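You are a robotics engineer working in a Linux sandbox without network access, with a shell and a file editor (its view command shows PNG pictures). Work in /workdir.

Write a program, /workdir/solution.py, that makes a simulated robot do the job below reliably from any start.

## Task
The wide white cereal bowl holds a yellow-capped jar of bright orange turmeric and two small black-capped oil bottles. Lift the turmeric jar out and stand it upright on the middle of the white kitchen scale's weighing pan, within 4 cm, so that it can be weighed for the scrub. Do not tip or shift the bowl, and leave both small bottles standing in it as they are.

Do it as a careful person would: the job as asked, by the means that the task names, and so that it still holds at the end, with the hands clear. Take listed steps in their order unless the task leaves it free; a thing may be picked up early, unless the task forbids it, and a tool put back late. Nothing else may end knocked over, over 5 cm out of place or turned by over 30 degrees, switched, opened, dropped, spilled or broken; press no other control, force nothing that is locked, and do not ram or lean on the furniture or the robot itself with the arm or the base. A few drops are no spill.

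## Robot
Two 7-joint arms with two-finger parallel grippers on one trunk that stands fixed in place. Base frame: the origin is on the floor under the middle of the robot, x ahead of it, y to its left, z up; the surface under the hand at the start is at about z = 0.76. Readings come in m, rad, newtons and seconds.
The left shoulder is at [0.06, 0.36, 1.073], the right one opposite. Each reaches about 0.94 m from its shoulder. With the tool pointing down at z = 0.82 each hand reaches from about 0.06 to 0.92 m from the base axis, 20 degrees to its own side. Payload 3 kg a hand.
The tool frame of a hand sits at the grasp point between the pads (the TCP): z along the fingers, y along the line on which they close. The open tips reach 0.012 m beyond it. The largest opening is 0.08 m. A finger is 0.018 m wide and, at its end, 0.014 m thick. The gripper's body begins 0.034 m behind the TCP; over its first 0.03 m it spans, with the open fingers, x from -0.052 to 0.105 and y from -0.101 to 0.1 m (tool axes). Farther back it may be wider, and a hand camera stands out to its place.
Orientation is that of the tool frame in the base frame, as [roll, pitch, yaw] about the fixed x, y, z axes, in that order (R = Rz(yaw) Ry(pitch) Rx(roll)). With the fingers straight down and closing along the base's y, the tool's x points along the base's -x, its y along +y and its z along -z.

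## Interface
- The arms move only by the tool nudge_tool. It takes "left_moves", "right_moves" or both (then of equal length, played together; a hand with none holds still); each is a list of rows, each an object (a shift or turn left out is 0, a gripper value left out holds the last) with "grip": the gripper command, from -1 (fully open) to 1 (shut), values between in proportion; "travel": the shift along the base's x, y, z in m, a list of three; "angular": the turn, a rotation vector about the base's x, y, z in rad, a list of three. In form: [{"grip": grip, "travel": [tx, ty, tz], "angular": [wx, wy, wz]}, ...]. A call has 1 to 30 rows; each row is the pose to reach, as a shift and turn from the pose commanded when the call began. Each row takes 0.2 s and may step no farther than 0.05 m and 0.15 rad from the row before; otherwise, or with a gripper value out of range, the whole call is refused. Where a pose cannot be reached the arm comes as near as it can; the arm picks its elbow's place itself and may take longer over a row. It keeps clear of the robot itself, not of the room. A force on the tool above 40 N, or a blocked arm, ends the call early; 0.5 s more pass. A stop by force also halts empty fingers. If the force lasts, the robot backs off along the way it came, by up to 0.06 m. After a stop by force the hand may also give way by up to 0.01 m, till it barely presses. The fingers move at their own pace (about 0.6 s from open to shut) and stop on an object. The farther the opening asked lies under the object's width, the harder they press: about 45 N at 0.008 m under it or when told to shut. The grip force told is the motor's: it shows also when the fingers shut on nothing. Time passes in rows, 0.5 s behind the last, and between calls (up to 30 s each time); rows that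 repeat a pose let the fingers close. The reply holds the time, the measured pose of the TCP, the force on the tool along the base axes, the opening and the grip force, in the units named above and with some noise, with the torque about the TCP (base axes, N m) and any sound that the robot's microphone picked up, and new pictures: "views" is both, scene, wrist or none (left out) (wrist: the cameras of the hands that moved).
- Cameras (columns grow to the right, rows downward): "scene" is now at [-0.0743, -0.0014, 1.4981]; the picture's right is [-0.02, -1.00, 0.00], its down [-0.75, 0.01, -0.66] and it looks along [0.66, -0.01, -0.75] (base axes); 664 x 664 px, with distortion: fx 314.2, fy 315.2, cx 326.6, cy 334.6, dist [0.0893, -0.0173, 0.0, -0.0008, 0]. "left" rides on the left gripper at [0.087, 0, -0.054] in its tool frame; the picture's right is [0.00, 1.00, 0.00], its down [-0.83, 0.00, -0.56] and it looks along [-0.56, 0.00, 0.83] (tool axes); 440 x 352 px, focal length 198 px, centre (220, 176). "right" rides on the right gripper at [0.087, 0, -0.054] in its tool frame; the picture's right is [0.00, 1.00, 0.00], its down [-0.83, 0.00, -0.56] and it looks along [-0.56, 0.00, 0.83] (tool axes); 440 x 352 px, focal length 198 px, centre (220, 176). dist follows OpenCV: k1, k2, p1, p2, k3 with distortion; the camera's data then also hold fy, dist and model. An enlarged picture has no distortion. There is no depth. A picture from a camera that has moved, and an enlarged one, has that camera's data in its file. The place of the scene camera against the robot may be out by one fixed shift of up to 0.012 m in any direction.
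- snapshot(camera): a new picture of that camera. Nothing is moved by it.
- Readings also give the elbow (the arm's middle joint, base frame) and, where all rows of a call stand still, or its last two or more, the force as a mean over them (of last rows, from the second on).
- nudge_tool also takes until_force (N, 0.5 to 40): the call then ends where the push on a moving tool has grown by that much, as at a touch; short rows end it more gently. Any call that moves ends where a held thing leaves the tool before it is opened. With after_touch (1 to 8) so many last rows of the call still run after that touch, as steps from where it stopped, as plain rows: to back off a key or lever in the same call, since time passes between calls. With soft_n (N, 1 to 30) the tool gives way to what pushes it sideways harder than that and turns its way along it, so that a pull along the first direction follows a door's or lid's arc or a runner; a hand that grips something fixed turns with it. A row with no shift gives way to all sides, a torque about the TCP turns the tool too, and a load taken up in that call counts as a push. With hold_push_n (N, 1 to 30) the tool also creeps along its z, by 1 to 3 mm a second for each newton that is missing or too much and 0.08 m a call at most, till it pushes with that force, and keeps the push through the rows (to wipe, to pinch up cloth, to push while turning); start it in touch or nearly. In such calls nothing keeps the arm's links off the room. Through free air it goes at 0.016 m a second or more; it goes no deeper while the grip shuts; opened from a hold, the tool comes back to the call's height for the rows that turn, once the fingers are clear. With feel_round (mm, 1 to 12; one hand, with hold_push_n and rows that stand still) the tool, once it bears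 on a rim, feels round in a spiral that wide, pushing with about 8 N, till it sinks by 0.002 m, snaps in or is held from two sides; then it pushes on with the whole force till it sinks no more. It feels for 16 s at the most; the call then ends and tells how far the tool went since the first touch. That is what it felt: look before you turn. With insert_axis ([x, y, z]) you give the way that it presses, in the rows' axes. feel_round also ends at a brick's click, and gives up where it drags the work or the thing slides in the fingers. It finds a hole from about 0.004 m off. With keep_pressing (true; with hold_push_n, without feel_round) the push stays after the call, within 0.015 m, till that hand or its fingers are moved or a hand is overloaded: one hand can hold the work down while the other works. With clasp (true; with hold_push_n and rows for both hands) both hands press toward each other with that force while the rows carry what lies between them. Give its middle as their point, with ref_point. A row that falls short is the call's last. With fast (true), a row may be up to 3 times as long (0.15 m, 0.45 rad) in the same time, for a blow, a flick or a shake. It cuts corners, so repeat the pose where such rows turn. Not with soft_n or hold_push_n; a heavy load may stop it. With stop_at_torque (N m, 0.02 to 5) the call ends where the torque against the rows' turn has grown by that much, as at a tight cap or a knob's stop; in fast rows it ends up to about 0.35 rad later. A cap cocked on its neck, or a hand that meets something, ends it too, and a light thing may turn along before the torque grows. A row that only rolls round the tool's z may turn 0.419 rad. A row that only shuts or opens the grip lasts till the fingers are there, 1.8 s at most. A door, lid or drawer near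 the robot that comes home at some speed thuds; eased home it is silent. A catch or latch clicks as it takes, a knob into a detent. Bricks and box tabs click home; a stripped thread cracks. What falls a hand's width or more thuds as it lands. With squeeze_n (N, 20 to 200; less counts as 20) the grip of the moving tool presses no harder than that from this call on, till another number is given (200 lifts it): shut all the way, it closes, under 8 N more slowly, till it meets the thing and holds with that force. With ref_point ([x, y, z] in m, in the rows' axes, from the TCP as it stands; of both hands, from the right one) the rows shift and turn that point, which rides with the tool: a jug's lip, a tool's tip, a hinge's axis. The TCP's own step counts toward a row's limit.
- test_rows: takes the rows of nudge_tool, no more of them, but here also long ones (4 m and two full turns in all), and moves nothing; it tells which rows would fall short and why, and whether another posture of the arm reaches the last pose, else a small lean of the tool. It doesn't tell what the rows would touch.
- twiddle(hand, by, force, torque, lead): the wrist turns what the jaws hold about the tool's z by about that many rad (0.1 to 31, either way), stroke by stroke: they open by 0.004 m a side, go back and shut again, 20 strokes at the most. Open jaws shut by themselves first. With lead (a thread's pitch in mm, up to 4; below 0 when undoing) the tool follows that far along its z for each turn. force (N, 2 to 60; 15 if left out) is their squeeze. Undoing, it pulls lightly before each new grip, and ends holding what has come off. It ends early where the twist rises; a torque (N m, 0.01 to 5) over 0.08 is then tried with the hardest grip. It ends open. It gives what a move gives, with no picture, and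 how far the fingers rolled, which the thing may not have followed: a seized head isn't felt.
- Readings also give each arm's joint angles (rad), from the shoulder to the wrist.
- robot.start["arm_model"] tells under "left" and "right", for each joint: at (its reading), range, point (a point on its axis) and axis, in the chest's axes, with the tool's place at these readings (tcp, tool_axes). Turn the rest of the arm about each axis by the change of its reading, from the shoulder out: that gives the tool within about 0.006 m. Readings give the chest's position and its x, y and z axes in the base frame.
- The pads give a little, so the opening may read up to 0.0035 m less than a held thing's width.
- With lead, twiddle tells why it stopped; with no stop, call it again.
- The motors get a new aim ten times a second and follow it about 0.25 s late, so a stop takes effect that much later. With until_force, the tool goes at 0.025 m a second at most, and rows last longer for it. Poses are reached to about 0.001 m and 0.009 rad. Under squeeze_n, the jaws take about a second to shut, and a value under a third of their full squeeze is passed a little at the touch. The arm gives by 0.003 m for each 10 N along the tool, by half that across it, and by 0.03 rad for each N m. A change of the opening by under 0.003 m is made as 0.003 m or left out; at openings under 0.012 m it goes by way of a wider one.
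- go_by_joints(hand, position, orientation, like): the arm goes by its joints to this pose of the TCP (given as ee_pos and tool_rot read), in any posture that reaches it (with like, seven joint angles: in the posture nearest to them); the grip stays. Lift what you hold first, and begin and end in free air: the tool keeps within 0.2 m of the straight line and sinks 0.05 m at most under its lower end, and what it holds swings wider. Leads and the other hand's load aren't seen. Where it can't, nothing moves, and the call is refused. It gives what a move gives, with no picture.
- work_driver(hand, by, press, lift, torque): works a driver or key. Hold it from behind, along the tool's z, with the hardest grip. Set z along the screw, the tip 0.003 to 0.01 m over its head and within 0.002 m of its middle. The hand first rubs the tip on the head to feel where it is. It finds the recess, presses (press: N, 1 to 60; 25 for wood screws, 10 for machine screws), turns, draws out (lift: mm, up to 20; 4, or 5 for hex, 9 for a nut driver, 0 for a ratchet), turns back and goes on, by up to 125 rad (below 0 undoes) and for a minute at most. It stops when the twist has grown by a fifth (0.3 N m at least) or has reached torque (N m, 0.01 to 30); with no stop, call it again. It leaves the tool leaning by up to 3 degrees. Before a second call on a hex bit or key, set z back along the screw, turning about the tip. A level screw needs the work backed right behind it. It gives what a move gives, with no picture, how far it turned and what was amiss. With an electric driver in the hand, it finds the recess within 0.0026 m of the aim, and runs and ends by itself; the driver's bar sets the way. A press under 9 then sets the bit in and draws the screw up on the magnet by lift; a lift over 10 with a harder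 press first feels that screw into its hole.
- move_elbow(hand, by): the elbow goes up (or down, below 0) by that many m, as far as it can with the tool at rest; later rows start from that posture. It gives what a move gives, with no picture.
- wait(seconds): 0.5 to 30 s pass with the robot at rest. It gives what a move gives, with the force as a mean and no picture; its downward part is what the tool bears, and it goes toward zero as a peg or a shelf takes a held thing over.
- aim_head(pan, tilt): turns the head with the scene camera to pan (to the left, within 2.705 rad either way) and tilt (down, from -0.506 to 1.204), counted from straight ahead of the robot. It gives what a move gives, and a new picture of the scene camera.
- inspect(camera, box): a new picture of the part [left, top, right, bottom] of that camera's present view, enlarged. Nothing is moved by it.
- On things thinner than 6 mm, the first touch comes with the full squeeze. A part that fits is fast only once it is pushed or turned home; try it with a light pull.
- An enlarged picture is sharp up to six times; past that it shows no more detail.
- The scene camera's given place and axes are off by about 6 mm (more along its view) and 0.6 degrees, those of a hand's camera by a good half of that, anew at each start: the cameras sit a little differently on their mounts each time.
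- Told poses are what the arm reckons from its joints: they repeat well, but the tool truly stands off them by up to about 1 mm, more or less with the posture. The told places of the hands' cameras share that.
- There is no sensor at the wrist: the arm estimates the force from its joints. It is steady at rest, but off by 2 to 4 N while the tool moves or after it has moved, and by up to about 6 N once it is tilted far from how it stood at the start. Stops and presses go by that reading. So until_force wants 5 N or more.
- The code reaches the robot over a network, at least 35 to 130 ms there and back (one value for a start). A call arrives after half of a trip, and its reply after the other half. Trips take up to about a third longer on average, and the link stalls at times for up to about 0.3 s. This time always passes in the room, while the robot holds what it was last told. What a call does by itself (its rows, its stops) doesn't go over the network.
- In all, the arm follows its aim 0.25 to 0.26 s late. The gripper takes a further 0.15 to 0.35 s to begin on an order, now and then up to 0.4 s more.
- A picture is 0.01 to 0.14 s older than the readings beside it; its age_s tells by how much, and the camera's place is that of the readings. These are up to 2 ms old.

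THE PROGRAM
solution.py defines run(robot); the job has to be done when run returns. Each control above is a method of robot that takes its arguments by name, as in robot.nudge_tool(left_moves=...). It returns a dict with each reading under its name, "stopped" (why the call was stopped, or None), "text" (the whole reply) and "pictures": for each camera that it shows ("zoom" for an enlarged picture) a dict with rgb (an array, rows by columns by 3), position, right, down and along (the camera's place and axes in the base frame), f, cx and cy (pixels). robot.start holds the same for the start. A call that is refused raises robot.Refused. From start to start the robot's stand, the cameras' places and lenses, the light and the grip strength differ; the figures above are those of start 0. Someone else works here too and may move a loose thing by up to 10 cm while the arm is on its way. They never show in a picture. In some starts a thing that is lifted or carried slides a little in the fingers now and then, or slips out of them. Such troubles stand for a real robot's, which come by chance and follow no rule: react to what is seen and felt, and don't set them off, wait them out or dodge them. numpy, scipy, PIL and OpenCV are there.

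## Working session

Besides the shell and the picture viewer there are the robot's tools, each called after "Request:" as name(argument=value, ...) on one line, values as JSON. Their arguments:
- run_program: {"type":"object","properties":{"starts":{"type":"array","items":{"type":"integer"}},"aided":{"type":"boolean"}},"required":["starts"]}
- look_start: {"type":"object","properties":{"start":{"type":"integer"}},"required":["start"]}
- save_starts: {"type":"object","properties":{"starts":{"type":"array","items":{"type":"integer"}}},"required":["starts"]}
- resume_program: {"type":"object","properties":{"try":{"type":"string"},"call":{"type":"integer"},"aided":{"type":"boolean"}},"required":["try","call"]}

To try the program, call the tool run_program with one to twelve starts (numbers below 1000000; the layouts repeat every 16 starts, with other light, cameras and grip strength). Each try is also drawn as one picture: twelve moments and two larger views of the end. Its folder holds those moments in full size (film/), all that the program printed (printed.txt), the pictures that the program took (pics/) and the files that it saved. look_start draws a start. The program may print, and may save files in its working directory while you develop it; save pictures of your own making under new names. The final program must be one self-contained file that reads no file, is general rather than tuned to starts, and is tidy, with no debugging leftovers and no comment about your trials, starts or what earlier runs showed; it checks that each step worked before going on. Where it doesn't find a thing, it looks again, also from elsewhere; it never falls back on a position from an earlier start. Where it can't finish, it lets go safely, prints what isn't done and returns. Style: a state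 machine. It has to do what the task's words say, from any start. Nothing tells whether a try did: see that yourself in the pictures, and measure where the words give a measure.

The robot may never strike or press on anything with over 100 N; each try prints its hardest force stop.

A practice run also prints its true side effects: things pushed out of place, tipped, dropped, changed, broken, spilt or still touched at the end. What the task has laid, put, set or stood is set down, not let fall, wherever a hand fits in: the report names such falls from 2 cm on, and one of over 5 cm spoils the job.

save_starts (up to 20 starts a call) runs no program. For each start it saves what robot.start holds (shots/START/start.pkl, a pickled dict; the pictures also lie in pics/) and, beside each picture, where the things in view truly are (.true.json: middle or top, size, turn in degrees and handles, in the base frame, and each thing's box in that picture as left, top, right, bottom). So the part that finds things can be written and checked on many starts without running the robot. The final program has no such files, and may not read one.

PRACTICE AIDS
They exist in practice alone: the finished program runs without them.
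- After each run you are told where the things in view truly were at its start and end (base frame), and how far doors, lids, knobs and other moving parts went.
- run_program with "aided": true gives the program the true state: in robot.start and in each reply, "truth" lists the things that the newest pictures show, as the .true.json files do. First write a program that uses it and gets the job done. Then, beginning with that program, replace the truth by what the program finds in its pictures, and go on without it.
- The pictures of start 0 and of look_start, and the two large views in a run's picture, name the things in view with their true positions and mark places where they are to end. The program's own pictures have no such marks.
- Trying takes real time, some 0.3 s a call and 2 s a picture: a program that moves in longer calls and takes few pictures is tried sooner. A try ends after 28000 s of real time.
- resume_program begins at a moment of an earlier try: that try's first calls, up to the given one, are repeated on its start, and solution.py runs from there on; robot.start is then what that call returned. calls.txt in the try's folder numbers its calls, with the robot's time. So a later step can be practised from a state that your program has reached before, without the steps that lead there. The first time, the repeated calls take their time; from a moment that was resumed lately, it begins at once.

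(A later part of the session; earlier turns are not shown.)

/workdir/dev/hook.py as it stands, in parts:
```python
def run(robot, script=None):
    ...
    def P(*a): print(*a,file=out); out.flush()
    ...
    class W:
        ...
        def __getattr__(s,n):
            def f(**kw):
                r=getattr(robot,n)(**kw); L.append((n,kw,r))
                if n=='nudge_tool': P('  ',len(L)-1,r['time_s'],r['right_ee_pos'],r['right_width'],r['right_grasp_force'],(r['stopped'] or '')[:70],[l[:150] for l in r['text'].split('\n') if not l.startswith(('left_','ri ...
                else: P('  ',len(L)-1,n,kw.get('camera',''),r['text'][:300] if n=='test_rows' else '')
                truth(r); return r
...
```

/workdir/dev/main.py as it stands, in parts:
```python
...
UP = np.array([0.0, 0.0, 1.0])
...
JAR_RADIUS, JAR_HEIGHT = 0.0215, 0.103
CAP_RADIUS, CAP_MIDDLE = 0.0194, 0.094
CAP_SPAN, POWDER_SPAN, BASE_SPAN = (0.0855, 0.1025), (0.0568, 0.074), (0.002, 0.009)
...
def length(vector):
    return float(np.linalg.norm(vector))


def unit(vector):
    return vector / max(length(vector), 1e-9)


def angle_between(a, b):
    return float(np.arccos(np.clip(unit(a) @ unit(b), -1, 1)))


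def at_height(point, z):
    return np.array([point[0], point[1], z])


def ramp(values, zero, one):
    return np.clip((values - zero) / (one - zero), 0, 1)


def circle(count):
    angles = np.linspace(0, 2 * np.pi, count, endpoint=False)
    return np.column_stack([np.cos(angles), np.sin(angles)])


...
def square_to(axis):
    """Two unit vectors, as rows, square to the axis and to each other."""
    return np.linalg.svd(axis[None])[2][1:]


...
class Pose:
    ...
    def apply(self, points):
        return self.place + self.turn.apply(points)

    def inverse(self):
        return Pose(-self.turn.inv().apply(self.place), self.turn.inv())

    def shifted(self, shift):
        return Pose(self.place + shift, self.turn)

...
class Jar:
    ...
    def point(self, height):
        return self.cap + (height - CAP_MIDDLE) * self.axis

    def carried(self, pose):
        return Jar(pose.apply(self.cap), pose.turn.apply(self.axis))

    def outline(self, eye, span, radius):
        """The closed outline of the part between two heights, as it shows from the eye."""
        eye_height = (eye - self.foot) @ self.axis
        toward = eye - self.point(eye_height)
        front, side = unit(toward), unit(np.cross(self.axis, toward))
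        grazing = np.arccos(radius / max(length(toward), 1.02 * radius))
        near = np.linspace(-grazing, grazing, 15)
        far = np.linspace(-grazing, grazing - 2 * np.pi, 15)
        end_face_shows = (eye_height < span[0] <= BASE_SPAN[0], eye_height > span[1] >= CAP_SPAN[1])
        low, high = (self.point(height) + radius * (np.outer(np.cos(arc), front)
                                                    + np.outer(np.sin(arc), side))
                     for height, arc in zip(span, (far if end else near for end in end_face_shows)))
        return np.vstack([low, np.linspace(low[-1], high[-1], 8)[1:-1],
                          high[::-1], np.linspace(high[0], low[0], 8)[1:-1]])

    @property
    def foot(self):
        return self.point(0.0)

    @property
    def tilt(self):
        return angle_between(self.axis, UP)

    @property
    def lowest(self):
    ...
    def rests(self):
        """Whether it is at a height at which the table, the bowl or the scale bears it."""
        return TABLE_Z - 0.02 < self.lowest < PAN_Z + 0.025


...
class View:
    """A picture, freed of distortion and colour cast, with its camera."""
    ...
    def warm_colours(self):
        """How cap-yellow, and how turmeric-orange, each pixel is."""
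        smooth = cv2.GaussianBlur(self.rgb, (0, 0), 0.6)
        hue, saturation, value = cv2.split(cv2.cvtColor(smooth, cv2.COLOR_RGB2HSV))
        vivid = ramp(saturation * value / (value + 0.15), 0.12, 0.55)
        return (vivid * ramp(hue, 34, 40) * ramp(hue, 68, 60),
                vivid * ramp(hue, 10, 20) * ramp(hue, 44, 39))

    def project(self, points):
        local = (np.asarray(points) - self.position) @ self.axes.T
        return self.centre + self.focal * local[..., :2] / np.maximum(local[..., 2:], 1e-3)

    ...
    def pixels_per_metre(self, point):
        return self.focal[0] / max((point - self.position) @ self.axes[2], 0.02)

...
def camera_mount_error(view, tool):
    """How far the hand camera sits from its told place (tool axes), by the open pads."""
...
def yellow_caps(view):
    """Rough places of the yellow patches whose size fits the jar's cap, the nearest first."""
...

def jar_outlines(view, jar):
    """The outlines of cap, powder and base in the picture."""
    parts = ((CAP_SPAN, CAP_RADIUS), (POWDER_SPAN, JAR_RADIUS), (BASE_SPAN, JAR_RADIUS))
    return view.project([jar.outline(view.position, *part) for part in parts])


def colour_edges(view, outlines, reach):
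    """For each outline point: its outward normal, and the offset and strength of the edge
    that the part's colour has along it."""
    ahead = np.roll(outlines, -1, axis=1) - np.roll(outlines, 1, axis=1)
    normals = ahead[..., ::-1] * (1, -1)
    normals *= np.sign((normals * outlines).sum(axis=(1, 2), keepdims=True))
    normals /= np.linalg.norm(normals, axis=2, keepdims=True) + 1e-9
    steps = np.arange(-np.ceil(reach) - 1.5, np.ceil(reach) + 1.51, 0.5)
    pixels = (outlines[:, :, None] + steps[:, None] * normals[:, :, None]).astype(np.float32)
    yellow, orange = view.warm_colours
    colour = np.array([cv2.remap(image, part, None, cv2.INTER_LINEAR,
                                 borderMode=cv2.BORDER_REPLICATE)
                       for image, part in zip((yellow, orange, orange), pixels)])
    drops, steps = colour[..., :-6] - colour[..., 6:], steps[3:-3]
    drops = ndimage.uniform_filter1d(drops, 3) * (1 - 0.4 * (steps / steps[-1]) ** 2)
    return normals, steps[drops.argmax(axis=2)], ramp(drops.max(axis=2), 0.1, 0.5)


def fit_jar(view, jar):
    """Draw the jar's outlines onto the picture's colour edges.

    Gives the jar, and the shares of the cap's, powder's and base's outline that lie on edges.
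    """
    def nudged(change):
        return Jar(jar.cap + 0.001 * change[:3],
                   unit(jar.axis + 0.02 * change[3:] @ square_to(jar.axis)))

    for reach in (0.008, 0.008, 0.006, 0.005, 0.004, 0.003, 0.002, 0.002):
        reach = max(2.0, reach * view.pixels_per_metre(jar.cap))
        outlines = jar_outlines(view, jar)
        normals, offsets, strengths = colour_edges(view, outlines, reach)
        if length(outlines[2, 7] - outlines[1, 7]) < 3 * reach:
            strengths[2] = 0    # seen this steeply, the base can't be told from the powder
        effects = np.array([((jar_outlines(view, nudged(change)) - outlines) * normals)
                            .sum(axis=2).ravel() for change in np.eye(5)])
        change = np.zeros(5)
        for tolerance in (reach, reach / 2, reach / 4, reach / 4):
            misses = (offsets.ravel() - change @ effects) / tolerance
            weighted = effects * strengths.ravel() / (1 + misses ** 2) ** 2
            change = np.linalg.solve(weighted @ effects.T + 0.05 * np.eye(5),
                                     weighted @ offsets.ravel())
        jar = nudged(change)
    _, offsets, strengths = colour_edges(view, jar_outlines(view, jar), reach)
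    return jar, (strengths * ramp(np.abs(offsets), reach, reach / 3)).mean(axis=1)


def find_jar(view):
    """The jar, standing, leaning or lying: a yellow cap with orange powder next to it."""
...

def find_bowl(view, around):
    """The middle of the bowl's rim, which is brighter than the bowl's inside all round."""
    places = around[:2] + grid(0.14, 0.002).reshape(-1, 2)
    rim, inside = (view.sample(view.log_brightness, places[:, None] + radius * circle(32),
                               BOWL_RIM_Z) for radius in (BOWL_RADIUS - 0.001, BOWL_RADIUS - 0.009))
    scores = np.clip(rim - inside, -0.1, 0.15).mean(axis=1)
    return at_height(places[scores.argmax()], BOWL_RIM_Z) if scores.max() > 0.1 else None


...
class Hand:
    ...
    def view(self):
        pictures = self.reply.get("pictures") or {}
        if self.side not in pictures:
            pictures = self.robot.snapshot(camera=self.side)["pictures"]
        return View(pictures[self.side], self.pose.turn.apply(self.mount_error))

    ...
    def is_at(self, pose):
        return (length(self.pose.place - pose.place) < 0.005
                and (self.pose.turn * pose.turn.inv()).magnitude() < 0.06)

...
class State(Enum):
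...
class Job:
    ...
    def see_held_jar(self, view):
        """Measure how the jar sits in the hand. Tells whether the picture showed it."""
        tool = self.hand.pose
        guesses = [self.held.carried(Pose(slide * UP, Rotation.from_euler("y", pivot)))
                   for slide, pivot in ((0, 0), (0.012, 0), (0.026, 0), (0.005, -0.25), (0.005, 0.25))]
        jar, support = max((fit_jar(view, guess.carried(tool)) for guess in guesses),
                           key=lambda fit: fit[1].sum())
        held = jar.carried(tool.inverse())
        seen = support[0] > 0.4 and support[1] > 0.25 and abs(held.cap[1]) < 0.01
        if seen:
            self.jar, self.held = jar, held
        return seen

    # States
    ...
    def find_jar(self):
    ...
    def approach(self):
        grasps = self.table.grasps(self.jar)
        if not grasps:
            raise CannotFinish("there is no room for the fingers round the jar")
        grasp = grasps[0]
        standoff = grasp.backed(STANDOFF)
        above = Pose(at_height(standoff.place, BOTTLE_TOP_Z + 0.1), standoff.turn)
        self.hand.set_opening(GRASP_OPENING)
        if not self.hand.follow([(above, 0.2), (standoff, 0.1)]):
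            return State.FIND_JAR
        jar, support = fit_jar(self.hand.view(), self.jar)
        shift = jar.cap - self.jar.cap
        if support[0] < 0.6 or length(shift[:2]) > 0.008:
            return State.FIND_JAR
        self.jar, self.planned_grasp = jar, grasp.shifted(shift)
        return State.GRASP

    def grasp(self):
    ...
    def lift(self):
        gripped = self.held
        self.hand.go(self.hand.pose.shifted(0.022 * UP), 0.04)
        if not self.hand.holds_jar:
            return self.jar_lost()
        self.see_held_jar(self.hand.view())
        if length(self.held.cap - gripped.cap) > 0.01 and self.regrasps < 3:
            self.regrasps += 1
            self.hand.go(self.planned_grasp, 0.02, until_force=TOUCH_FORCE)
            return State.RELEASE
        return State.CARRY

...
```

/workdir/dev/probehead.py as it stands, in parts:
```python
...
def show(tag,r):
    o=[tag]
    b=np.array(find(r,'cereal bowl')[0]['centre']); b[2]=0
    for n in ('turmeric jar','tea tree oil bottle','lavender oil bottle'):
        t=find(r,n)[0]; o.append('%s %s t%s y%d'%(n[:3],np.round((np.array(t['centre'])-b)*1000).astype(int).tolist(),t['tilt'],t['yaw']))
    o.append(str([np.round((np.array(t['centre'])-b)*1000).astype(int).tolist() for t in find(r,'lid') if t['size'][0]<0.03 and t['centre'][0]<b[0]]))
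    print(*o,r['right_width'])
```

```bash
cd /workdir && cat runs/013_start1/log.txt; echo ======; cat runs/013_start0/log.txt
```

```text
MAKE_ROOM
   1 2.9 [0.6066, -0.2461, 1.0051] 0.0801 0.0  ["left joints allow a turn about the tool's z of: [3.142, -3.665]"]
FIND_SCALE
   2 snapshot right 
FIND_JAR
   3 7.7 [0.442, 0.1924, 0.9857] 0.0801 0.1  
   4 snapshot right 
    jar [0.48  0.136 0.862] [-0.426  0.458  0.78 ] bowl [0.48  0.148 0.828] [0.458 0.161 0.854] [0.489 0.165 0.854] mount [0.001 0.001 0.007]
APPROACH
   5 9.1 [0.4417, 0.1926, 0.9853] 0.066 0.0  
   6 11.4 [0.455, 0.1626, 0.9081] 0.066 0.1  
   7 snapshot right 
    jar [0.481 0.135 0.865] [-0.364 -0.048  0.93 ] bowl [0.48  0.148 0.828] [0.458 0.161 0.854] [0.489 0.165 0.854] mount [0.001 0.001 0.007]
GRASP
   8 14.5 [0.4815, 0.134, 0.8631] 0.066 0.0  
   9 snapshot right 
   10 16.5 [0.4817, 0.1342, 0.8656] 0.0405 29.2  
      true jar [0.486 0.136 0.819] tilt 4 rel [ 0.004  0.002 -0.047]
      MOVED lavender oil bottle [0.    0.005 0.004] yaw -85.0 tilt 3
      MOVED tea tree oil bottle [ 0.002  0.    -0.002] yaw -88.0 tilt 3
    held [-0.003  0.001  0.001] [ 0.541 -0.285 -0.791] pan [ 0.694 -0.122  0.778]
LIFT
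   11 18.4 [0.482, 0.1346, 0.8904] 0.0 19.9 stopped in row 3 (right hand): the held thing left the tool; the comma 
      true jar [0.492 0.138 0.82 ] tilt 13 rel [ 0.01   0.003 -0.07 ]
      MOVED tea tree oil bottle [ 0.002 -0.002 -0.001] yaw -87.0 tilt 2
   12 19.5 [0.4822, 0.1335, 0.9267] 0.0 20.3  
      true jar [0.489 0.136 0.82 ] tilt 9 rel [ 0.007  0.003 -0.107]
    held [-0.003  0.001  0.001] [ 0.541 -0.285 -0.791] pan [ 0.694 -0.122  0.778]
FIND_JAR
   13 21.1 [0.4823, 0.1334, 0.9267] 0.0801 0.1  
   14 23.3 [0.4408, 0.1941, 0.9854] 0.0801 0.0  
   15 snapshot right 
    jar [0.494 0.141 0.866] [-0.153 -0.038  0.988] bowl [0.48  0.147 0.828] [0.46  0.156 0.854] [0.486 0.172 0.854] mount [0.    0.    0.007]
APPROACH
   16 24.8 [0.441, 0.1938, 0.9855] 0.066 0.0  
   17 26.8 [0.497, 0.141, 0.907] 0.066 0.0  
   18 snapshot right 
    jar [0.495 0.141 0.863] [0.158 0.097 0.983] bowl [0.48  0.147 0.828] [0.46  0.156 0.854] [0.486 0.172 0.854] mount [0.    0.    0.007]
GRASP
   19 30.0 [0.4976, 0.1419, 0.843] 0.066 0.0  
   20 snapshot right 
   21 31.8 [0.4979, 0.1419, 0.844] 0.0429 28.1  
      true jar [0.493 0.142 0.82 ] tilt 12 rel [-0.005  0.    -0.024]
      MOVED lavender oil bottle [-0.003  0.005 -0.001] yaw -83.0 tilt 14
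    held [-0.004  0.003 -0.018] [ 0.03  -0.182 -0.983] pan [ 0.694 -0.122  0.778]
LIFT
   22 32.9 [0.4976, 0.1416, 0.8653] 0.0429 29.0  
      true jar [0.493 0.142 0.841] tilt 12 rel [-0.005  0.    -0.024]
      MOVED tea tree oil bottle [-0.002 -0.002  0.   ] yaw -89.0 tilt 4
   23 snapshot right 
   24 34.9 [0.4977, 0.1421, 0.8442] 0.0429 28.6  
      true jar [0.493 0.142 0.82 ] tilt 13 rel [-0.005 -0.    -0.024]
      MOVED lavender oil bottle [-0.002  0.    -0.001] yaw -82.0 tilt 17
    held [-0.007 -0.007 -0.017] [-0.01  -0.231 -0.973] pan [ 0.694 -0.122  0.778]
RELEASE
   25 37.1 [0.4977, 0.1423, 0.8445] 0.066 0.1  
      true jar [0.487 0.137 0.819] tilt 5 rel [-0.011 -0.005 -0.026]
      MOVED lavender oil bottle [ 0.    -0.005 -0.001] yaw -80.0 tilt 14
      MOVED tea tree oil bottle [-0.004 -0.002  0.001] yaw -89.0 tilt 11
   26 38.8 [0.4972, 0.1424, 0.9041] 0.066 0.2  
FIND_JAR
   27 40.0 [0.497, 0.1424, 0.9043] 0.0798 0.0  
   28 42.1 [0.457, 0.2102, 0.9849] 0.0798 0.0  
   29 snapshot right 
    jar [0.486 0.141 0.864] [ 0.    -0.021  1.   ] bowl [0.48  0.147 0.828] [0.452 0.152 0.854] [0.476 0.175 0.854] mount [ 0.001 -0.     0.007]
APPROACH
   30 43.7 [0.4572, 0.2099, 0.9852] 0.066 0.1  
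   31 45.5 [0.4853, 0.1418, 0.9047] 0.066 0.2  
   32 snapshot right 
    jar [0.487 0.141 0.863] [0.038 0.059 0.998] bowl [0.48  0.147 0.828] [0.452 0.152 0.854] [0.476 0.175 0.854] mount [ 0.001 -0.     0.007]
GRASP
   33 48.6 [0.4879, 0.1404, 0.8435] 0.066 0.1  
   34 snapshot right 
   35 50.4 [0.4876, 0.1402, 0.8437] 0.0426 29.2  
    held [-0.003  0.    -0.017] [-0.056 -0.066 -0.996] pan [ 0.694 -0.122  0.778]
LIFT
   36 51.5 [0.4875, 0.1407, 0.8656] 0.0426 29.2  
      true jar [0.488 0.138 0.841] tilt 6 rel [ 0.001 -0.003 -0.025]
   37 snapshot right 
    held [-0.002 -0.003 -0.017] [-0.046 -0.099 -0.994] pan [ 0.694 -0.122  0.778]
CARRY
   38 55.9 [0.6922, -0.1235, 0.8965] 0.0426 29.2  
      true jar [ 0.694 -0.124  0.872] tilt 1 rel [ 0.002 -0.001 -0.024]
AIM
   39 snapshot right 
    held [-0.003 -0.002 -0.017] [-0.055 -0.108 -0.993] pan [ 0.692 -0.124  0.778]
SET_DOWN
   40 57.5 [0.6917, -0.1261, 0.8669] 0.0426 28.8  
      true jar [ 0.693 -0.127  0.842] tilt 1 rel [ 0.001 -0.001 -0.025]
   41 59.3 [0.6917, -0.1259, 0.8528] 0.0426 29.0 stopped in row 6 (right hand): the force on the tool changed by as muc 
      true jar [ 0.693 -0.127  0.828] tilt 1 rel [ 0.001 -0.001 -0.025]
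   42 snapshot right 
    held [-0.003 -0.002 -0.017] [-0.064 -0.109 -0.992] pan [ 0.692 -0.124  0.778]
RELEASE
   43 62.0 [0.6908, -0.1261, 0.8528] 0.0657 0.1  
      true jar [ 0.7   -0.126  0.828] tilt 0 rel [ 0.009  0.    -0.025]
   44 63.6 [0.6851, -0.131, 0.912] 0.0657 0.1  
FIND_JAR
   45 64.6 [0.6851, -0.1305, 0.9122] 0.0798 0.0  
   46 66.3 [0.6853, -0.0527, 0.9863] 0.0798 0.1  
   47 snapshot right 
    jar [ 0.698 -0.127  0.862] [ 0.085 -0.023  0.996] bowl [0.48  0.147 0.828] [0.452 0.152 0.854] [0.476 0.175 0.854] mount [ 0.001 -0.     0.007]
CHECK_BOWL
   48 69.4 [0.4397, 0.2029, 0.9837] 0.0798 0.1  
   49 snapshot right 
   50 73.3 [0.4499, -0.2502, 1.0609] 0.0798 0.0  
END []
======
MAKE_ROOM
   1 3.7 [0.5897, -0.2585, 1.0677] 0.0799 0.0  ["left joints allow a turn about the tool's z of: [3.142, -3.665]"]
FIND_SCALE
   2 snapshot right 
FIND_JAR
   3 8.3 [0.4904, 0.1444, 0.9853] 0.0799 0.1  
   4 snapshot right 
    jar [0.53  0.087 0.863] [-0.483  0.466  0.742] bowl [0.53  0.099 0.828] [0.508 0.11  0.854] [0.538 0.117 0.854] mount [ 0.001 -0.001  0.003]
APPROACH
   5 9.8 [0.4904, 0.1445, 0.9855] 0.066 0.0  
   6 12.0 [0.502, 0.1145, 0.9065] 0.066 0.1  
   7 snapshot right 
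    jar [0.532 0.084 0.864] [-0.328 -0.026  0.944] bowl [0.53  0.099 0.828] [0.508 0.11  0.854] [0.538 0.117 0.854] mount [ 0.001 -0.001  0.003]
GRASP
   8 15.1 [0.5324, 0.083, 0.8626] 0.066 0.1  
   9 snapshot right 
   10 16.9 [0.5325, 0.0832, 0.8657] 0.0406 44.8  
      true jar [0.534 0.088 0.819] tilt 4 rel [ 0.002  0.005 -0.047]
      MOVED lavender oil bottle [0.    0.006 0.005] yaw -84.0 tilt 5
    held [-0.004  0.002  0.001] [ 0.605 -0.286 -0.743] pan [ 0.746 -0.175  0.778]
LIFT
   11 18.1 [0.5325, 0.0832, 0.8843] 0.0406 44.9  
      true jar [0.534 0.088 0.838] tilt 4 rel [ 0.002  0.005 -0.046]
      MOVED lavender oil bottle [-0.012  0.002 -0.004] yaw -80.0 tilt 30
      MOVED tea tree oil bottle [-0.014  0.008 -0.005] yaw -95.0 tilt 36
   12 snapshot right 
    held [-0.005  0.001  0.002] [ 0.681 -0.137 -0.72 ] pan [ 0.746 -0.175  0.778]
CARRY
   13 20.6 [0.5726, 0.0237, 0.9459] 0.0053 0.0 stopped in row 9 (right hand): the held thing left the tool; the comma 
      true jar [0.552 0.101 0.814] tilt 59 rel [-0.021  0.077 -0.132]
      MOVED lavender oil bottle [-0.003  0.008 -0.006] yaw -105.0 tilt 47
   14 21.8 [0.5727, 0.0231, 0.9856] 0.0 35.4  
FIND_JAR
   15 23.4 [0.5726, 0.0232, 0.9856] 0.0795 0.2  
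   16 25.1 [0.5448, 0.0922, 0.9861] 0.0795 0.1  
   17 snapshot right 
    jar [0.565 0.137 0.836] [0.312 0.781 0.541] bowl [0.53  0.099 0.828] [0.508 0.11  0.854] [0.538 0.117 0.854] mount [ 0.001 -0.001  0.003]
FIND_JAR
   18 26.6 [0.5256, 0.1915, 0.9846] 0.0795 0.1  
   19 snapshot right 
    jar [0.564 0.137 0.836] [0.301 0.79  0.534] bowl [0.532 0.101 0.828] [0.509 0.146 0.854] [0.487 0.126 0.854] mount [ 0.002 -0.001  0.002]
APPROACH
   20 30.5 [0.4487, -0.2505, 1.0602] 0.0795 0.0  
END ["the jar was not seen standing on the pan's middle: there is no room for the fingers round the jar"]
```

View /workdir/runs/013_start0/film.png

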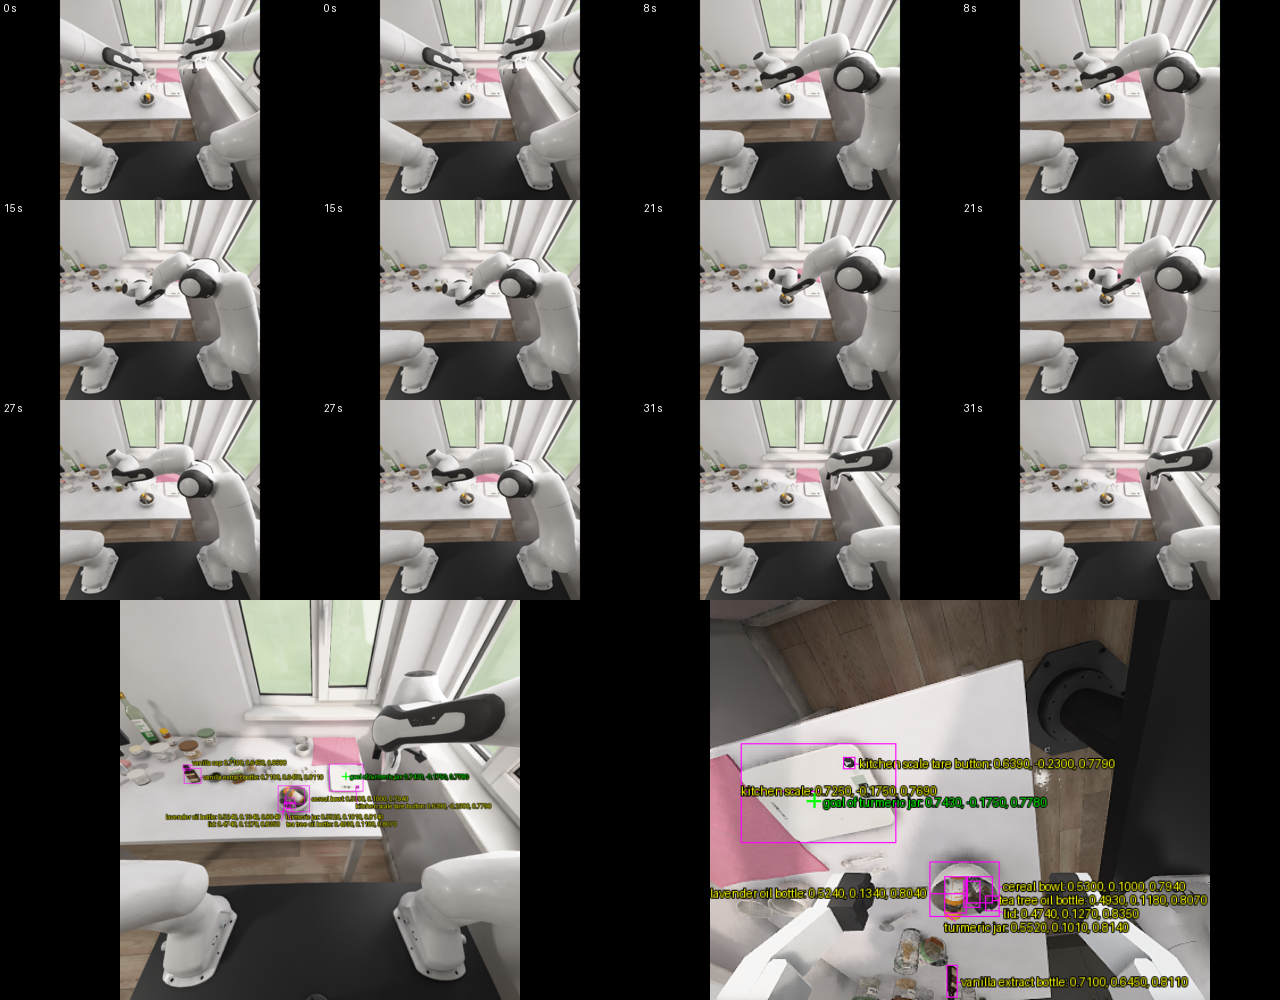

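```bash
cd /workdir && cat dev/t3.py | head -40; cat dev/mos.py; cat > dev/viz.py <<'EOF'
import sys, pickle
sys.path.insert(0,'/workdir/dev')
from main import *
np.set_printoptions(precision=3,suppress=True)
def load(run): return pickle.load(open(f'/workdir/runs/{run}/log.pkl','rb'))
def draw(view,jars,scale=3,crop=None):
    im=cv2.resize(np.asarray(view.picture['rgb'],np.uint8)[...,::-1].copy(),None,fx=scale,fy=scale,interpolation=cv2.INTER_CUBIC)
    cols=[(255,0,0),(0,200,0),(255,0,255),(0,0,255),(255,255,0)]
    for j,c in zip(jars,cols):
        for o in jar_outlines(view,j):
            cv2.polylines(im,[np.round((o+0.5)*scale-0.5).astype(np.int32)],True,c,1)
    if crop is not None:
        p=((view.project(crop[0])+0.5)*scale).astype(int); r=crop[1]*scale
        im=cv2.getRectSubPix(im,(2*r,2*r),(float(p[0]),float(p[1])))
    return im
def true_thing(L,i,name):
    for n,kw,r in L[i::-1]:
        for t in r.get('truth',[]):
            if t['name']==name: return t
def pose_at(L,i,side='right'):
    for n,kw,r in L[i::-1]:
        if f'{side}_ee_pos' in r: return Pose(np.array(r[f'{side}_ee_pos']),Rotation.from_euler('xyz',r[f'{side}_tool_rot']))
EOF
cat > dev/t5.py <<'EOF'
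from viz import *
ims=[]
for run in ('013_start1','013_start0'):
    L=load(run)
    pic=L[4][2]['pictures']['right']; P=pose_at(L,4)
    e=camera_mount_error(View(pic),P); v=View(pic,P.turn.apply(e))
    j=find_jar(v)
    j0,s0=fit_jar(v,Jar(j.cap,UP)); j1,s1=fit_jar(v,j)
    print(j0,s0,j1,s1)
    ims+= [draw(v,[],5,(j.cap,45)),draw(v,[j0,j1],5,(j.cap,45))]
cv2.imwrite('/workdir/pics/a.png',np.vstack([np.hstack(ims[:2]),np.hstack(ims[2:])]))
EOF
cd dev && python t5.py
```

```text
import sys,pickle; sys.path.insert(0,'dev')
from main import *
def draw(v,j,size=500):
    O=jar_outlines(v,j); c=(O.reshape(-1,2).min(0)+O.reshape(-1,2).max(0))/2; h=np.ptp(O.reshape(-1,2),axis=0).max()*0.58; k=size/2/h
    im=cv2.warpAffine(np.clip(v.rgb*255,0,255).astype('u1'),np.array([[k,0,size/2-k*c[0]],[0,k,size/2-k*c[1]]]),(size,size),flags=cv2.INTER_CUBIC)
    for o in O:
        for p in o: cv2.circle(im,tuple(np.round((p-c)*k+size/2).astype(int)),2,(0,0,255),-1)
    return im[...,::-1]
if __name__=='__main__':
    L=pickle.load(open('runs/005_start8/log.pkl','rb')); M=pickle.load(open('runs/006_start12/log.pkl','rb'))
    V=[View([r['pictures']['zoom'] for r in L if 'zoom' in r.get('pictures',{})][0]),View(M[3]['pictures']['right']),View(M[9]['pictures']['right'])]
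    cv2.imwrite('dev/m.png',np.hstack([draw(v,fit_jar(v,Jar(yellow_caps(v)[0],UP))[0]) for v in V]))
import sys,cv2,numpy as np
out=sys.argv[1]; n=int(sys.argv[2]); ims=[]
for f in sys.argv[3:]:
    im=cv2.imread(f); k=min(440/im.shape[1],352/im.shape[0]); im=cv2.resize(im,None,fx=k,fy=k,interpolation=cv2.INTER_AREA)
    c=np.zeros((352,440,3),np.uint8); c[:im.shape[0],:im.shape[1]]=im
    p=f.split('/'); cv2.putText(c,(p[-3][:16]+' ' if len(p)>2 else '')+p[-1][:-4],(3,14),0,0.45,(0,0,255),1); ims.append(c)
while len(ims)%n: ims.append(np.zeros_like(ims[0]))
cv2.imwrite(out,np.vstack([np.hstack(ims[i:i+n]) for i in range(0,len(ims),n)]))
Jar(cap=array([0.48 , 0.136, 0.863]), axis=array([ 0.014, -0.033,  0.999])) [0.662 0.353 0.   ] Jar(cap=array([0.48 , 0.136, 0.862]), axis=array([-0.558,  0.287,  0.779])) [0.922 0.    0.   ]
Jar(cap=array([0.531, 0.087, 0.86 ]), axis=array([-0.077, -0.044,  0.996])) [0.64  0.008 0.   ] Jar(cap=array([0.53 , 0.087, 0.864]), axis=array([-0.493,  0.45 ,  0.745])) [0.972 0.    0.   ]
```

View /workdir/pics/a.png

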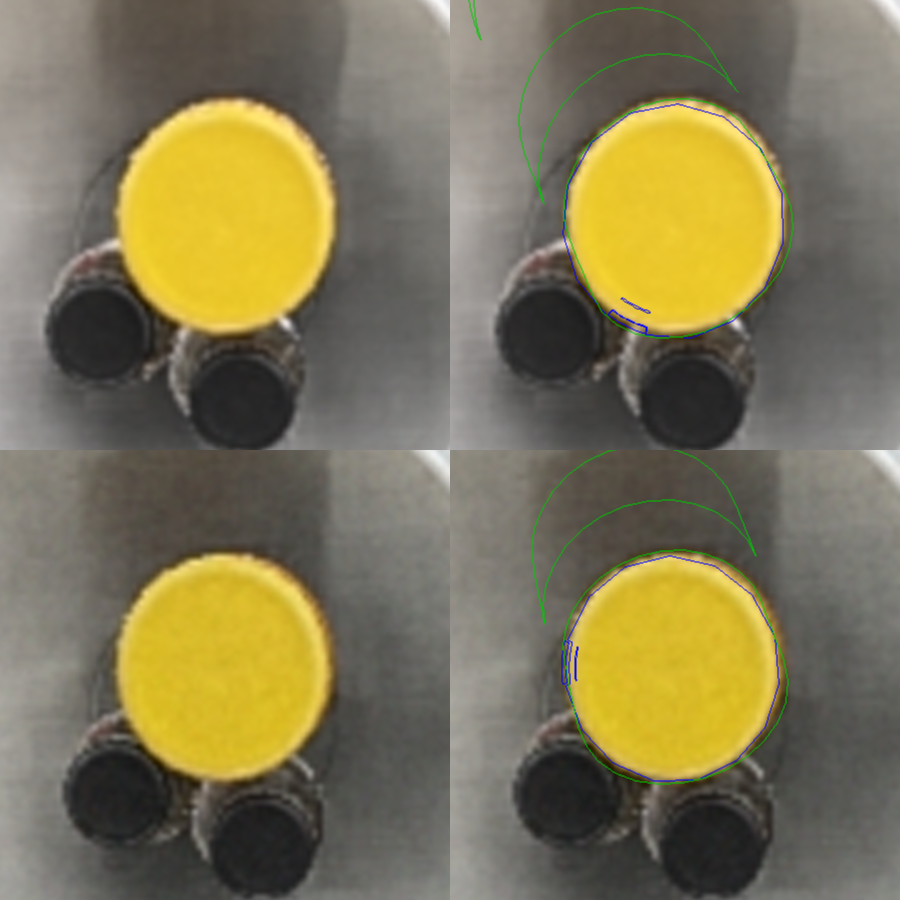

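```bash
cd /workdir && python - <<'EOF'
import re
s=open('dev/main.py').read()
a=s.index('    def outline(self, eye, span, radius):'); b=s.index('    @property\n    def foot')
s=s[:a]+'''    def outline(self, eye, span, radius):
        """The closed outline of the part between two heights, as it shows from the eye."""
        eye_height = (eye - self.foot) @ self.axis
        toward = eye - self.point(eye_height)
        spokes = radius * np.array([unit(toward), unit(np.cross(self.axis, toward))])
        grazing = np.arccos(radius / max(length(toward), 1.02 * radius))
        near = np.linspace(-grazing, grazing, 40)
        far = np.linspace(-grazing, grazing - 2 * np.pi, 40)
        low = far if eye_height < span[0] <= BASE_SPAN[0] else near
        high = far if eye_height > span[1] >= CAP_SPAN[1] else near
        return np.vstack([self.point(height) + np.column_stack([np.cos(arc), np.sin(arc)]) @ spokes
                          for height, arc in zip((*span, span[0]), (low, high[::-1], low[:1]))])

'''+s[b:]
a=s.index('def jar_outlines('); b=s.index('def colour_edges(')
s=s[:a]+'''def jar_outlines(view, jar):
    """The outlines of cap, powder and base in the picture, as evenly spaced points."""
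    outlines = []
    for part in ((CAP_SPAN, CAP_RADIUS), (POWDER_SPAN, JAR_RADIUS), (BASE_SPAN, JAR_RADIUS)):
        pixels = view.project(jar.outline(view.position, *part))
        run = np.append(0, np.linalg.norm(np.diff(pixels, axis=0), axis=1).cumsum())
        stations = np.linspace(0, run[-1], 42, endpoint=False)
        outlines.append([np.interp(stations, run, values) for values in pixels.T])
    return np.transpose(outlines, (0, 2, 1))


def outline_weights(view, jar, outlines):
    """The length, in cap rims, that each outline point stands for; 0 where it can't show."""
    spacing = np.linalg.norm(np.diff(outlines, axis=1), axis=2).max(axis=1, keepdims=True)
    weights = np.ones(outlines.shape[:2]) * spacing / spacing[0] / outlines.shape[1]
    cap = outlines[0].astype(np.float32)
    for part, span in ((1, POWDER_SPAN), (2, BASE_SPAN)):
        sight = view.position - jar.point(span[0])
        slant = (length(np.cross(sight, jar.axis)) - JAR_RADIUS) / length(sight)
        weights[part] *= slant * (span[1] - span[0]) * view.focal[0] / length(sight) > 2
        weights[part] *= [cv2.pointPolygonTest(cap, tuple(pixel), False) < 0
                          for pixel in outlines[part]]
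    return weights


'''+s[b:]
a=s.index('def fit_jar('); b=s.index('def find_bowl(')
s=s[:a]+'''def fit_jar(view, guess):
    """Draw the outlines of the guessed jar onto the picture's colour edges.

    Gives the jar and its support: the length of outline that lies on edges, less a share of the
    length that doesn't.
    """
    def nudged(change):
        return Jar(jar.cap + 0.001 * change[:3], unit(jar.axis + 0.02 * change[3:] @ across))

    jar, across = guess, square_to(guess.axis)
    for reach in (0.008, 0.008, 0.006, 0.005, 0.004, 0.003, 0.002, 0.002):
        reach = max(2.0, reach * view.pixels_per_metre(jar.cap))
        outlines = jar_outlines(view, jar)
        normals, offsets, strengths = colour_edges(view, outlines, reach)
        strengths *= outline_weights(view, jar, outlines)
        if length(outlines[2].mean(axis=0) - outlines[1].mean(axis=0)) < 3 * reach:
            strengths[2] = 0    # the base's edges could be taken for the powder's
        effects = np.array([((jar_outlines(view, nudged(change)) - outlines) * normals)
                            .sum(axis=2).ravel() for change in np.eye(5)])
        back = np.append(np.zeros(3), -across @ jar.axis / 0.02)
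        change = np.zeros(5)
        for tolerance in (reach, reach / 2, reach / 4, reach / 4):
            misses = (offsets.ravel() - change @ effects) / tolerance
            weighted = effects * strengths.ravel() / (1 + misses ** 2) ** 2
            change = np.linalg.solve(weighted @ effects.T + 0.001 * np.eye(5),
                                     weighted @ offsets.ravel() + 0.001 * back)
        jar = nudged(change)
    outlines = jar_outlines(view, jar)
    _, offsets, strengths = colour_edges(view, outlines, reach)
    on_edge = strengths * ramp(np.abs(offsets), reach, reach / 3)
    doubt = np.array([[0.3], [0.3], [0.1]])
    return jar, (outline_weights(view, jar, outlines) * (on_edge - doubt)).sum()


def best_fit(view, guesses):
    """The best supported jar that grows out of one of the guesses, or None."""
    jar, support = max((fit_jar(view, guess) for guess in guesses), key=lambda fit: fit[1])
    return jar if support > 0.3 else None


def find_jar(view):
    """The jar, standing, leaning or lying: a yellow cap with orange powder next to it."""
    leaning = [unit(at_height(way, rise)) for rise in (0.0, 1.0) for way in circle(12)]
    for place in filter(in_work_area, yellow_caps(view)):
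        def powder_share(axis):
            pixels = jar_outlines(view, Jar(place, axis))[1]
            pixels = (0.8 * pixels + 0.2 * pixels.mean(axis=0)).astype(np.float32)
            return cv2.remap(view.warm_colours[1], pixels[None], None, cv2.INTER_LINEAR).mean()

        axes = [UP] + sorted(leaning, key=powder_share)[-4:]
        jar = best_fit(view, [Jar(place, axis) for axis in axes])
        if jar and jar.rests():
            return jar
    return None


'''+s[b:]
open('dev/main.py','w').write(s)
EOF
cat > dev/t6.py <<'EOF'
from viz import *
import glob,time
def norm(L): return [x if isinstance(x,tuple) else ('?',{},x) for x in L]
def true_jar(r):
    T=r.get('truth',[]); j=[t for t in T if t['name']=='turmeric jar']
    if not j: return None
    c=np.array(j[0]['centre']); lids=[np.array(t['centre']) for t in T if t['name']=='lid' and abs(length(np.array(t['centre'])-c)-0.044)<0.002 and t['size'][0]>0.03]
    if not lids: return None
    return Jar(lids[0],unit(lids[0]-c))
if __name__=='__main__':
  for run in sys.argv[1:]:
    L=norm(load(run)); errs=[]
    for i,(n,kw,r) in enumerate(L):
        if 'right' not in (r.get('pictures') or {}): continue
        P=pose_at(L,i); w=[x[2]['right_width'] for x in L[i::-1] if 'right_width' in x[2]][0]
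        pic=r['pictures']['right']
        if w>0.079:
            e=camera_mount_error(View(pic),P)
            if e is not None: errs.append(e)
        v=View(pic,P.turn.apply(np.median(errs,axis=0)) if errs else 0)
        tj=true_jar(r)
        if tj is None: continue
        t=time.time(); j=find_jar(v); t=time.time()-t
        j1,s1=fit_jar(v,Jar(tj.cap+[0.003,-0.003,0.003],UP if tj.tilt<0.3 else tj.axis))
        print(run,i,'w%.3f d%.2f tilt %2.0f'%(w,length(v.position-tj.cap),np.degrees(tj.tilt)),'| fit',np.round((j1.cap-tj.cap)*1000),'%2.0f s %.2f'%(np.degrees(angle_between(j1.axis,tj.axis)),s1),'| find',None if j is None else (np.round((j.cap-tj.cap)*1000),round(np.degrees(angle_between(j.axis,tj.axis)))),'%.2fs'%t)
EOF
cd dev; python - <<'EOF'
from viz import *
L=load('013_start0'); print([t for t in L[4][2]['truth'] if t['name'] in('lid','turmeric jar')])
EOF
python t6.py 013_start0 013_start1 006_start10 006_start4 | sed 's/array//g'
```

```text
[{'name': 'turmeric jar', 'centre': [0.53, 0.083, 0.82], 'size': [0.043, 0.043, 0.1], 'yaw': -90.0, 'tilt': 3, 'foot_top_z': [0.769, 0.871]}, {'name': 'lid', 'centre': [0.531, 0.086, 0.864], 'size': [0.039, 0.039, 0.018], 'yaw': -90.0, 'tilt': 3, 'foot_top_z': [0.854, 0.874]}, {'name': 'lid', 'centre': [0.508, 0.113, 0.846], 'size': [0.024, 0.024, 0.018], 'yaw': -95.0, 'tilt': 1, 'foot_top_z': [0.837, 0.855]}, {'name': 'lid', 'centre': [0.539, 0.118, 0.843], 'size': [0.024, 0.024, 0.018], 'yaw': -87.0, 'tilt': 1, 'foot_top_z': [0.834, 0.853]}]
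013_start0 0 w0.080 d0.43 tilt  4 | fit [-6. -2.  2.]  4 s -0.56 | find None 0.01s
013_start0 2 w0.080 d0.43 tilt  4 | fit [ 3. -3.  3.]  4 s -0.58 | find None 0.01s
013_start0 4 w0.080 d0.19 tilt  4 | fit [-2.  0.  5.]  5 s 0.69 | find (([-2.,  0.,  0.]), 3) 0.13s
013_start0 7 w0.066 d0.14 tilt  4 | fit [-1. -1. -2.]  4 s 0.70 | find (([-1., -1., -2.]), 4) 0.15s
013_start0 9 w0.066 d0.10 tilt  4 | fit [-1. -1. -2.]  2 s 0.79 | find (([-1., -1., -3.]), 2) 0.14s
013_start0 12 w0.041 d0.11 tilt  4 | fit [-0. -0. -3.]  1 s 0.76 | find (([-0., -0., -3.]), 1) 0.14s
013_start0 17 w0.080 d0.25 tilt 60 | fit [ 0.  1. -1.]  2 s 1.74 | find (([-0.,  0.,  1.]), 4) 0.14s
013_start0 19 w0.080 d0.22 tilt 60 | fit [-1.  1. -1.]  2 s 1.51 | find (([-1.,  1.,  0.]), 3) 0.14s
013_start1 0 w0.080 d0.43 tilt  4 | fit [ 3. -3.  3.]  4 s -0.59 | find None 0.01s
013_start1 2 w0.080 d0.43 tilt  4 | fit [ 3. -3.  3.]  4 s -0.59 | find None 0.01s
013_start1 4 w0.080 d0.19 tilt  4 | fit [-1.  1.  2.]  4 s 0.67 | find (([-0.,  0.,  6.]), 4) 0.13s
013_start1 7 w0.066 d0.14 tilt  4 | fit [-1. -0. -1.]  3 s 0.70 | find (([-1., -0., -2.]), 3) 0.14s
013_start1 9 w0.066 d0.10 tilt  4 | fit [-0.  0. -2.]  2 s 0.79 | find (([-0.,  0., -2.]), 1) 0.14s
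013_start1 15 w0.080 d0.19 tilt  9 | fit [-1. -0.  4.] 11 s 0.68 | find (([-1., -1.,  3.]), 5) 0.14s
013_start1 18 w0.066 d0.13 tilt  9 | fit [ 0.  1. -2.]  2 s 0.80 | find (([-0.,  2., -2.]), 2) 0.14s
013_start1 20 w0.066 d0.09 tilt  9 | fit [-2.  2. -3.]  1 s 0.55 | find (([-2.,  2., -3.]), 1) 0.14s
013_start1 23 w0.043 d0.09 tilt 12 | fit [-3.  3. -3.]  1 s 0.76 | find (([-3.,  3., -3.]), 2) 0.14s
013_start1 29 w0.080 d0.19 tilt  5 | fit [-0.  1.  2.]  6 s 0.70 | find (([-0.,  0., -0.]), 4) 0.14s
013_start1 32 w0.066 d0.12 tilt  5 | fit [ 0. -0. -0.]  3 s 0.84 | find (([ 0.,  0., -0.]), 3) 0.15s
013_start1 34 w0.066 d0.09 tilt  5 | fit [-1.  2. -2.]  2 s 0.60 | find (([-1.,  2., -2.]), 2) 0.14s
013_start1 37 w0.043 d0.09 tilt  5 | fit [-1.  3. -2.]  1 s 0.81 | find (([-1.,  3., -2.]), 1) 0.14s
013_start1 39 w0.043 d0.09 tilt  1 | fit [-0.  4. -3.]  1 s 0.79 | find None 0.13s
013_start1 42 w0.043 d0.09 tilt  1 | fit [-0.  4. -3.]  1 s 0.83 | find (([-0.,  5., -3.]), 1) 0.15s
013_start1 47 w0.080 d0.18 tilt  0 | fit [-2. -1. -7.]  4 s 0.70 | find (([-1., -1., -4.]), 1) 0.14s
013_start1 49 w0.080 d0.39 tilt  0 | fit [ 3. -3.  3.]  0 s -0.45 | find None 0.01s
006_start10 0 w0.080 d0.39 tilt  4 | fit [ 3. -3.  3.]  4 s -0.62 | find None 0.00s
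006_start10 2 w0.080 d0.19 tilt  4 | fit [-2. -1.  1.]  5 s 0.62 | find (([-2., -1.,  1.]), 5) 0.13s
006_start10 3 w0.080 d0.13 tilt  4 | fit [-0. -0. -1.]  3 s 0.86 | find (([-0., -0., -1.]), 3) 0.14s
006_start10 4 w0.080 d0.10 tilt  4 | fit [-1.  3. -2.]  1 s 0.65 | find (([-1.,  3., -3.]), 0) 0.14s
006_start10 5 w0.041 d0.10 tilt  3 | fit [-1.  2. -2.]  1 s 0.62 | find (([-1.,  3., -3.]), 1) 0.14s
006_start10 7 w0.042 d0.10 tilt  3 | fit [-0.  2. -2.]  0 s 0.80 | find None 0.15s
006_start10 9 w0.041 d0.10 tilt  1 | fit [-1.  3. -3.]  1 s 0.69 | find None 0.13s
006_start10 11 w0.041 d0.10 tilt  1 | fit [-1.  3. -3.]  1 s 0.75 | find (([-1.,  4., -3.]), 1) 0.12s
006_start10 13 w0.080 d0.16 tilt  0 | fit [-1.  1. -3.]  3 s 0.82 | find (([-1.,  1., -3.]), 3) 0.14s
006_start4 0 w0.080 d0.40 tilt  4 | fit [ 3. -3.  3.]  4 s -0.62 | find None 0.01s
006_start4 2 w0.080 d0.19 tilt  4 | fit [ 0. -1. -1.]  4 s 0.70 | find (([ 0., -1., -0.]), 4) 0.13s
006_start4 3 w0.080 d0.13 tilt  4 | fit [ 1. -1. -1.]  2 s 0.92 | find (([ 1., -1., -1.]), 2) 0.14s
006_start4 4 w0.080 d0.09 tilt  4 | fit [-1.  1. -2.]  2 s 0.71 | find (([-1.,  1., -2.]), 2) 0.13s
006_start4 5 w0.041 d0.09 tilt  3 | fit [-1.  2. -2.]  1 s 0.68 | find (([-3.,  8., -8.]), 9) 0.14s
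006_start4 7 w0.000 d0.14 tilt  5 | fit [ 1.  0. -1.]  2 s 0.83 | find (([ 1.,  0., -1.]), 2) 0.13s
006_start4 9 w0.000 d0.43 tilt  5 | fit [-2.  4. -3.]  3 s 0.13 | find None 0.01s
006_start4 11 w0.000 d0.42 tilt  5 | fit [ 3. -3.  3.]  5 s -0.65 | find None 0.01s
006_start4 13 w0.080 d0.44 tilt  5 | fit [ 4. -3.  0.]  5 s 0.84 | find (([ 0.,  2., -2.]), 6) 0.13s
```

```bash
cd /workdir && python - <<'EOF'
s=open('dev/main.py').read()
def rep(a,b):
    global s
    assert s.count(a)==1,a
    s=s.replace(a,b)
rep('''        jar, support = max((fit_jar(view, guess.carried(tool)) for guess in guesses),
                           key=lambda fit: fit[1].sum())
        held = jar.carried(tool.inverse())
        seen = support[0] > 0.4 and support[1] > 0.25 and abs(held.cap[1]) < 0.01
        if seen:
            self.jar, self.held = jar, held
        return seen
''','''        jar = best_fit(view, [guess.carried(tool) for guess in guesses])
        if jar:
            self.jar, self.held = jar, jar.carried(tool.inverse())
        return jar is not None
''')
rep('''        jar, support = fit_jar(self.hand.view(), self.jar)
        shift = jar.cap - self.jar.cap
        if support[0] < 0.6 or length(shift[:2]) > 0.008:
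            return State.FIND_JAR
        self.jar, self.planned_grasp = jar, grasp.shifted(shift)
''','''        jar = best_fit(self.hand.view(), [self.jar])
        if not jar or length((jar.cap - self.jar.cap)[:2]) > 0.008:
            return State.FIND_JAR
        self.jar, self.planned_grasp = jar, grasp.shifted(jar.point(0.075) - self.jar.point(0.075))
''')
rep('''            jar, support = fit_jar(self.hand.view(), self.jar)
            if (self.hand.is_at(self.planned_grasp) and support[0] > 0.4
''','''            jar = best_fit(self.hand.view(), [self.jar])
            if (self.hand.is_at(self.planned_grasp) and jar
''')
rep("if length(self.held.cap - gripped.cap) > 0.01 and","if self.held.cap[2] - gripped.cap[2] > 0.01 and")
open('dev/main.py','w').write(s)
h=open('dev/hook.py').read()
h=h.replace("'right joints')","'right joints','left joints')")
open('dev/hook.py','w').write(h)
EOF
cat dev/main.py dev/hook.py > solution.py; cat > dev/summ.py <<'EOF'
from viz import *
import glob,os
for pat in sys.argv[1:]:
  for d in sorted(glob.glob(f'/workdir/runs/{pat}*'),key=lambda d:(d.split('/')[-1][:3],int(d.split('start')[-1].split('_')[0]))):
    run=os.path.basename(d); L=load(run)
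    log=open(d+'/log.txt').read().split('\n')
    states=[l for l in log if l and l[0]!=' ']
    ab={'MAKE_ROOM':'M','FIND_SCALE':'S','FIND_JAR':'J','APPROACH':'a','GRASP':'g','LIFT':'l','CARRY':'c','AIM':'i','SET_DOWN':'d','RELEASE':'r','CHECK_BOWL':'B'}
    out=''.join(ab.get(x,'['+x[:60]+']') for x in states)
    T=lambda n,i=len(L)-1:true_thing(L,i,n)
    if T('turmeric jar'):
        j=T('turmeric jar'); p=T('kitchen scale pan')
        out+=' off %s tilt %s'%(np.round((np.array(j['centre'])-p.get('top',p.get('centre')))*1000),j['tilt'])
        for n in('lavender oil bottle','tea tree oil bottle','cereal bowl'):
            a=[t for x in L for t in x[2].get('truth',[]) if t['name']==n]
            if a: out+=' | %s %dmm t%d (max %d) y%d'%(n[:3],1000*length(np.array(a[-1]['centre'])-a[0]['centre']),a[-1]['tilt'],max(t['tilt'] for t in a),a[-1]['yaw']-a[0]['yaw'])
    print(run,out)
EOF
```

```text
(no output)
```

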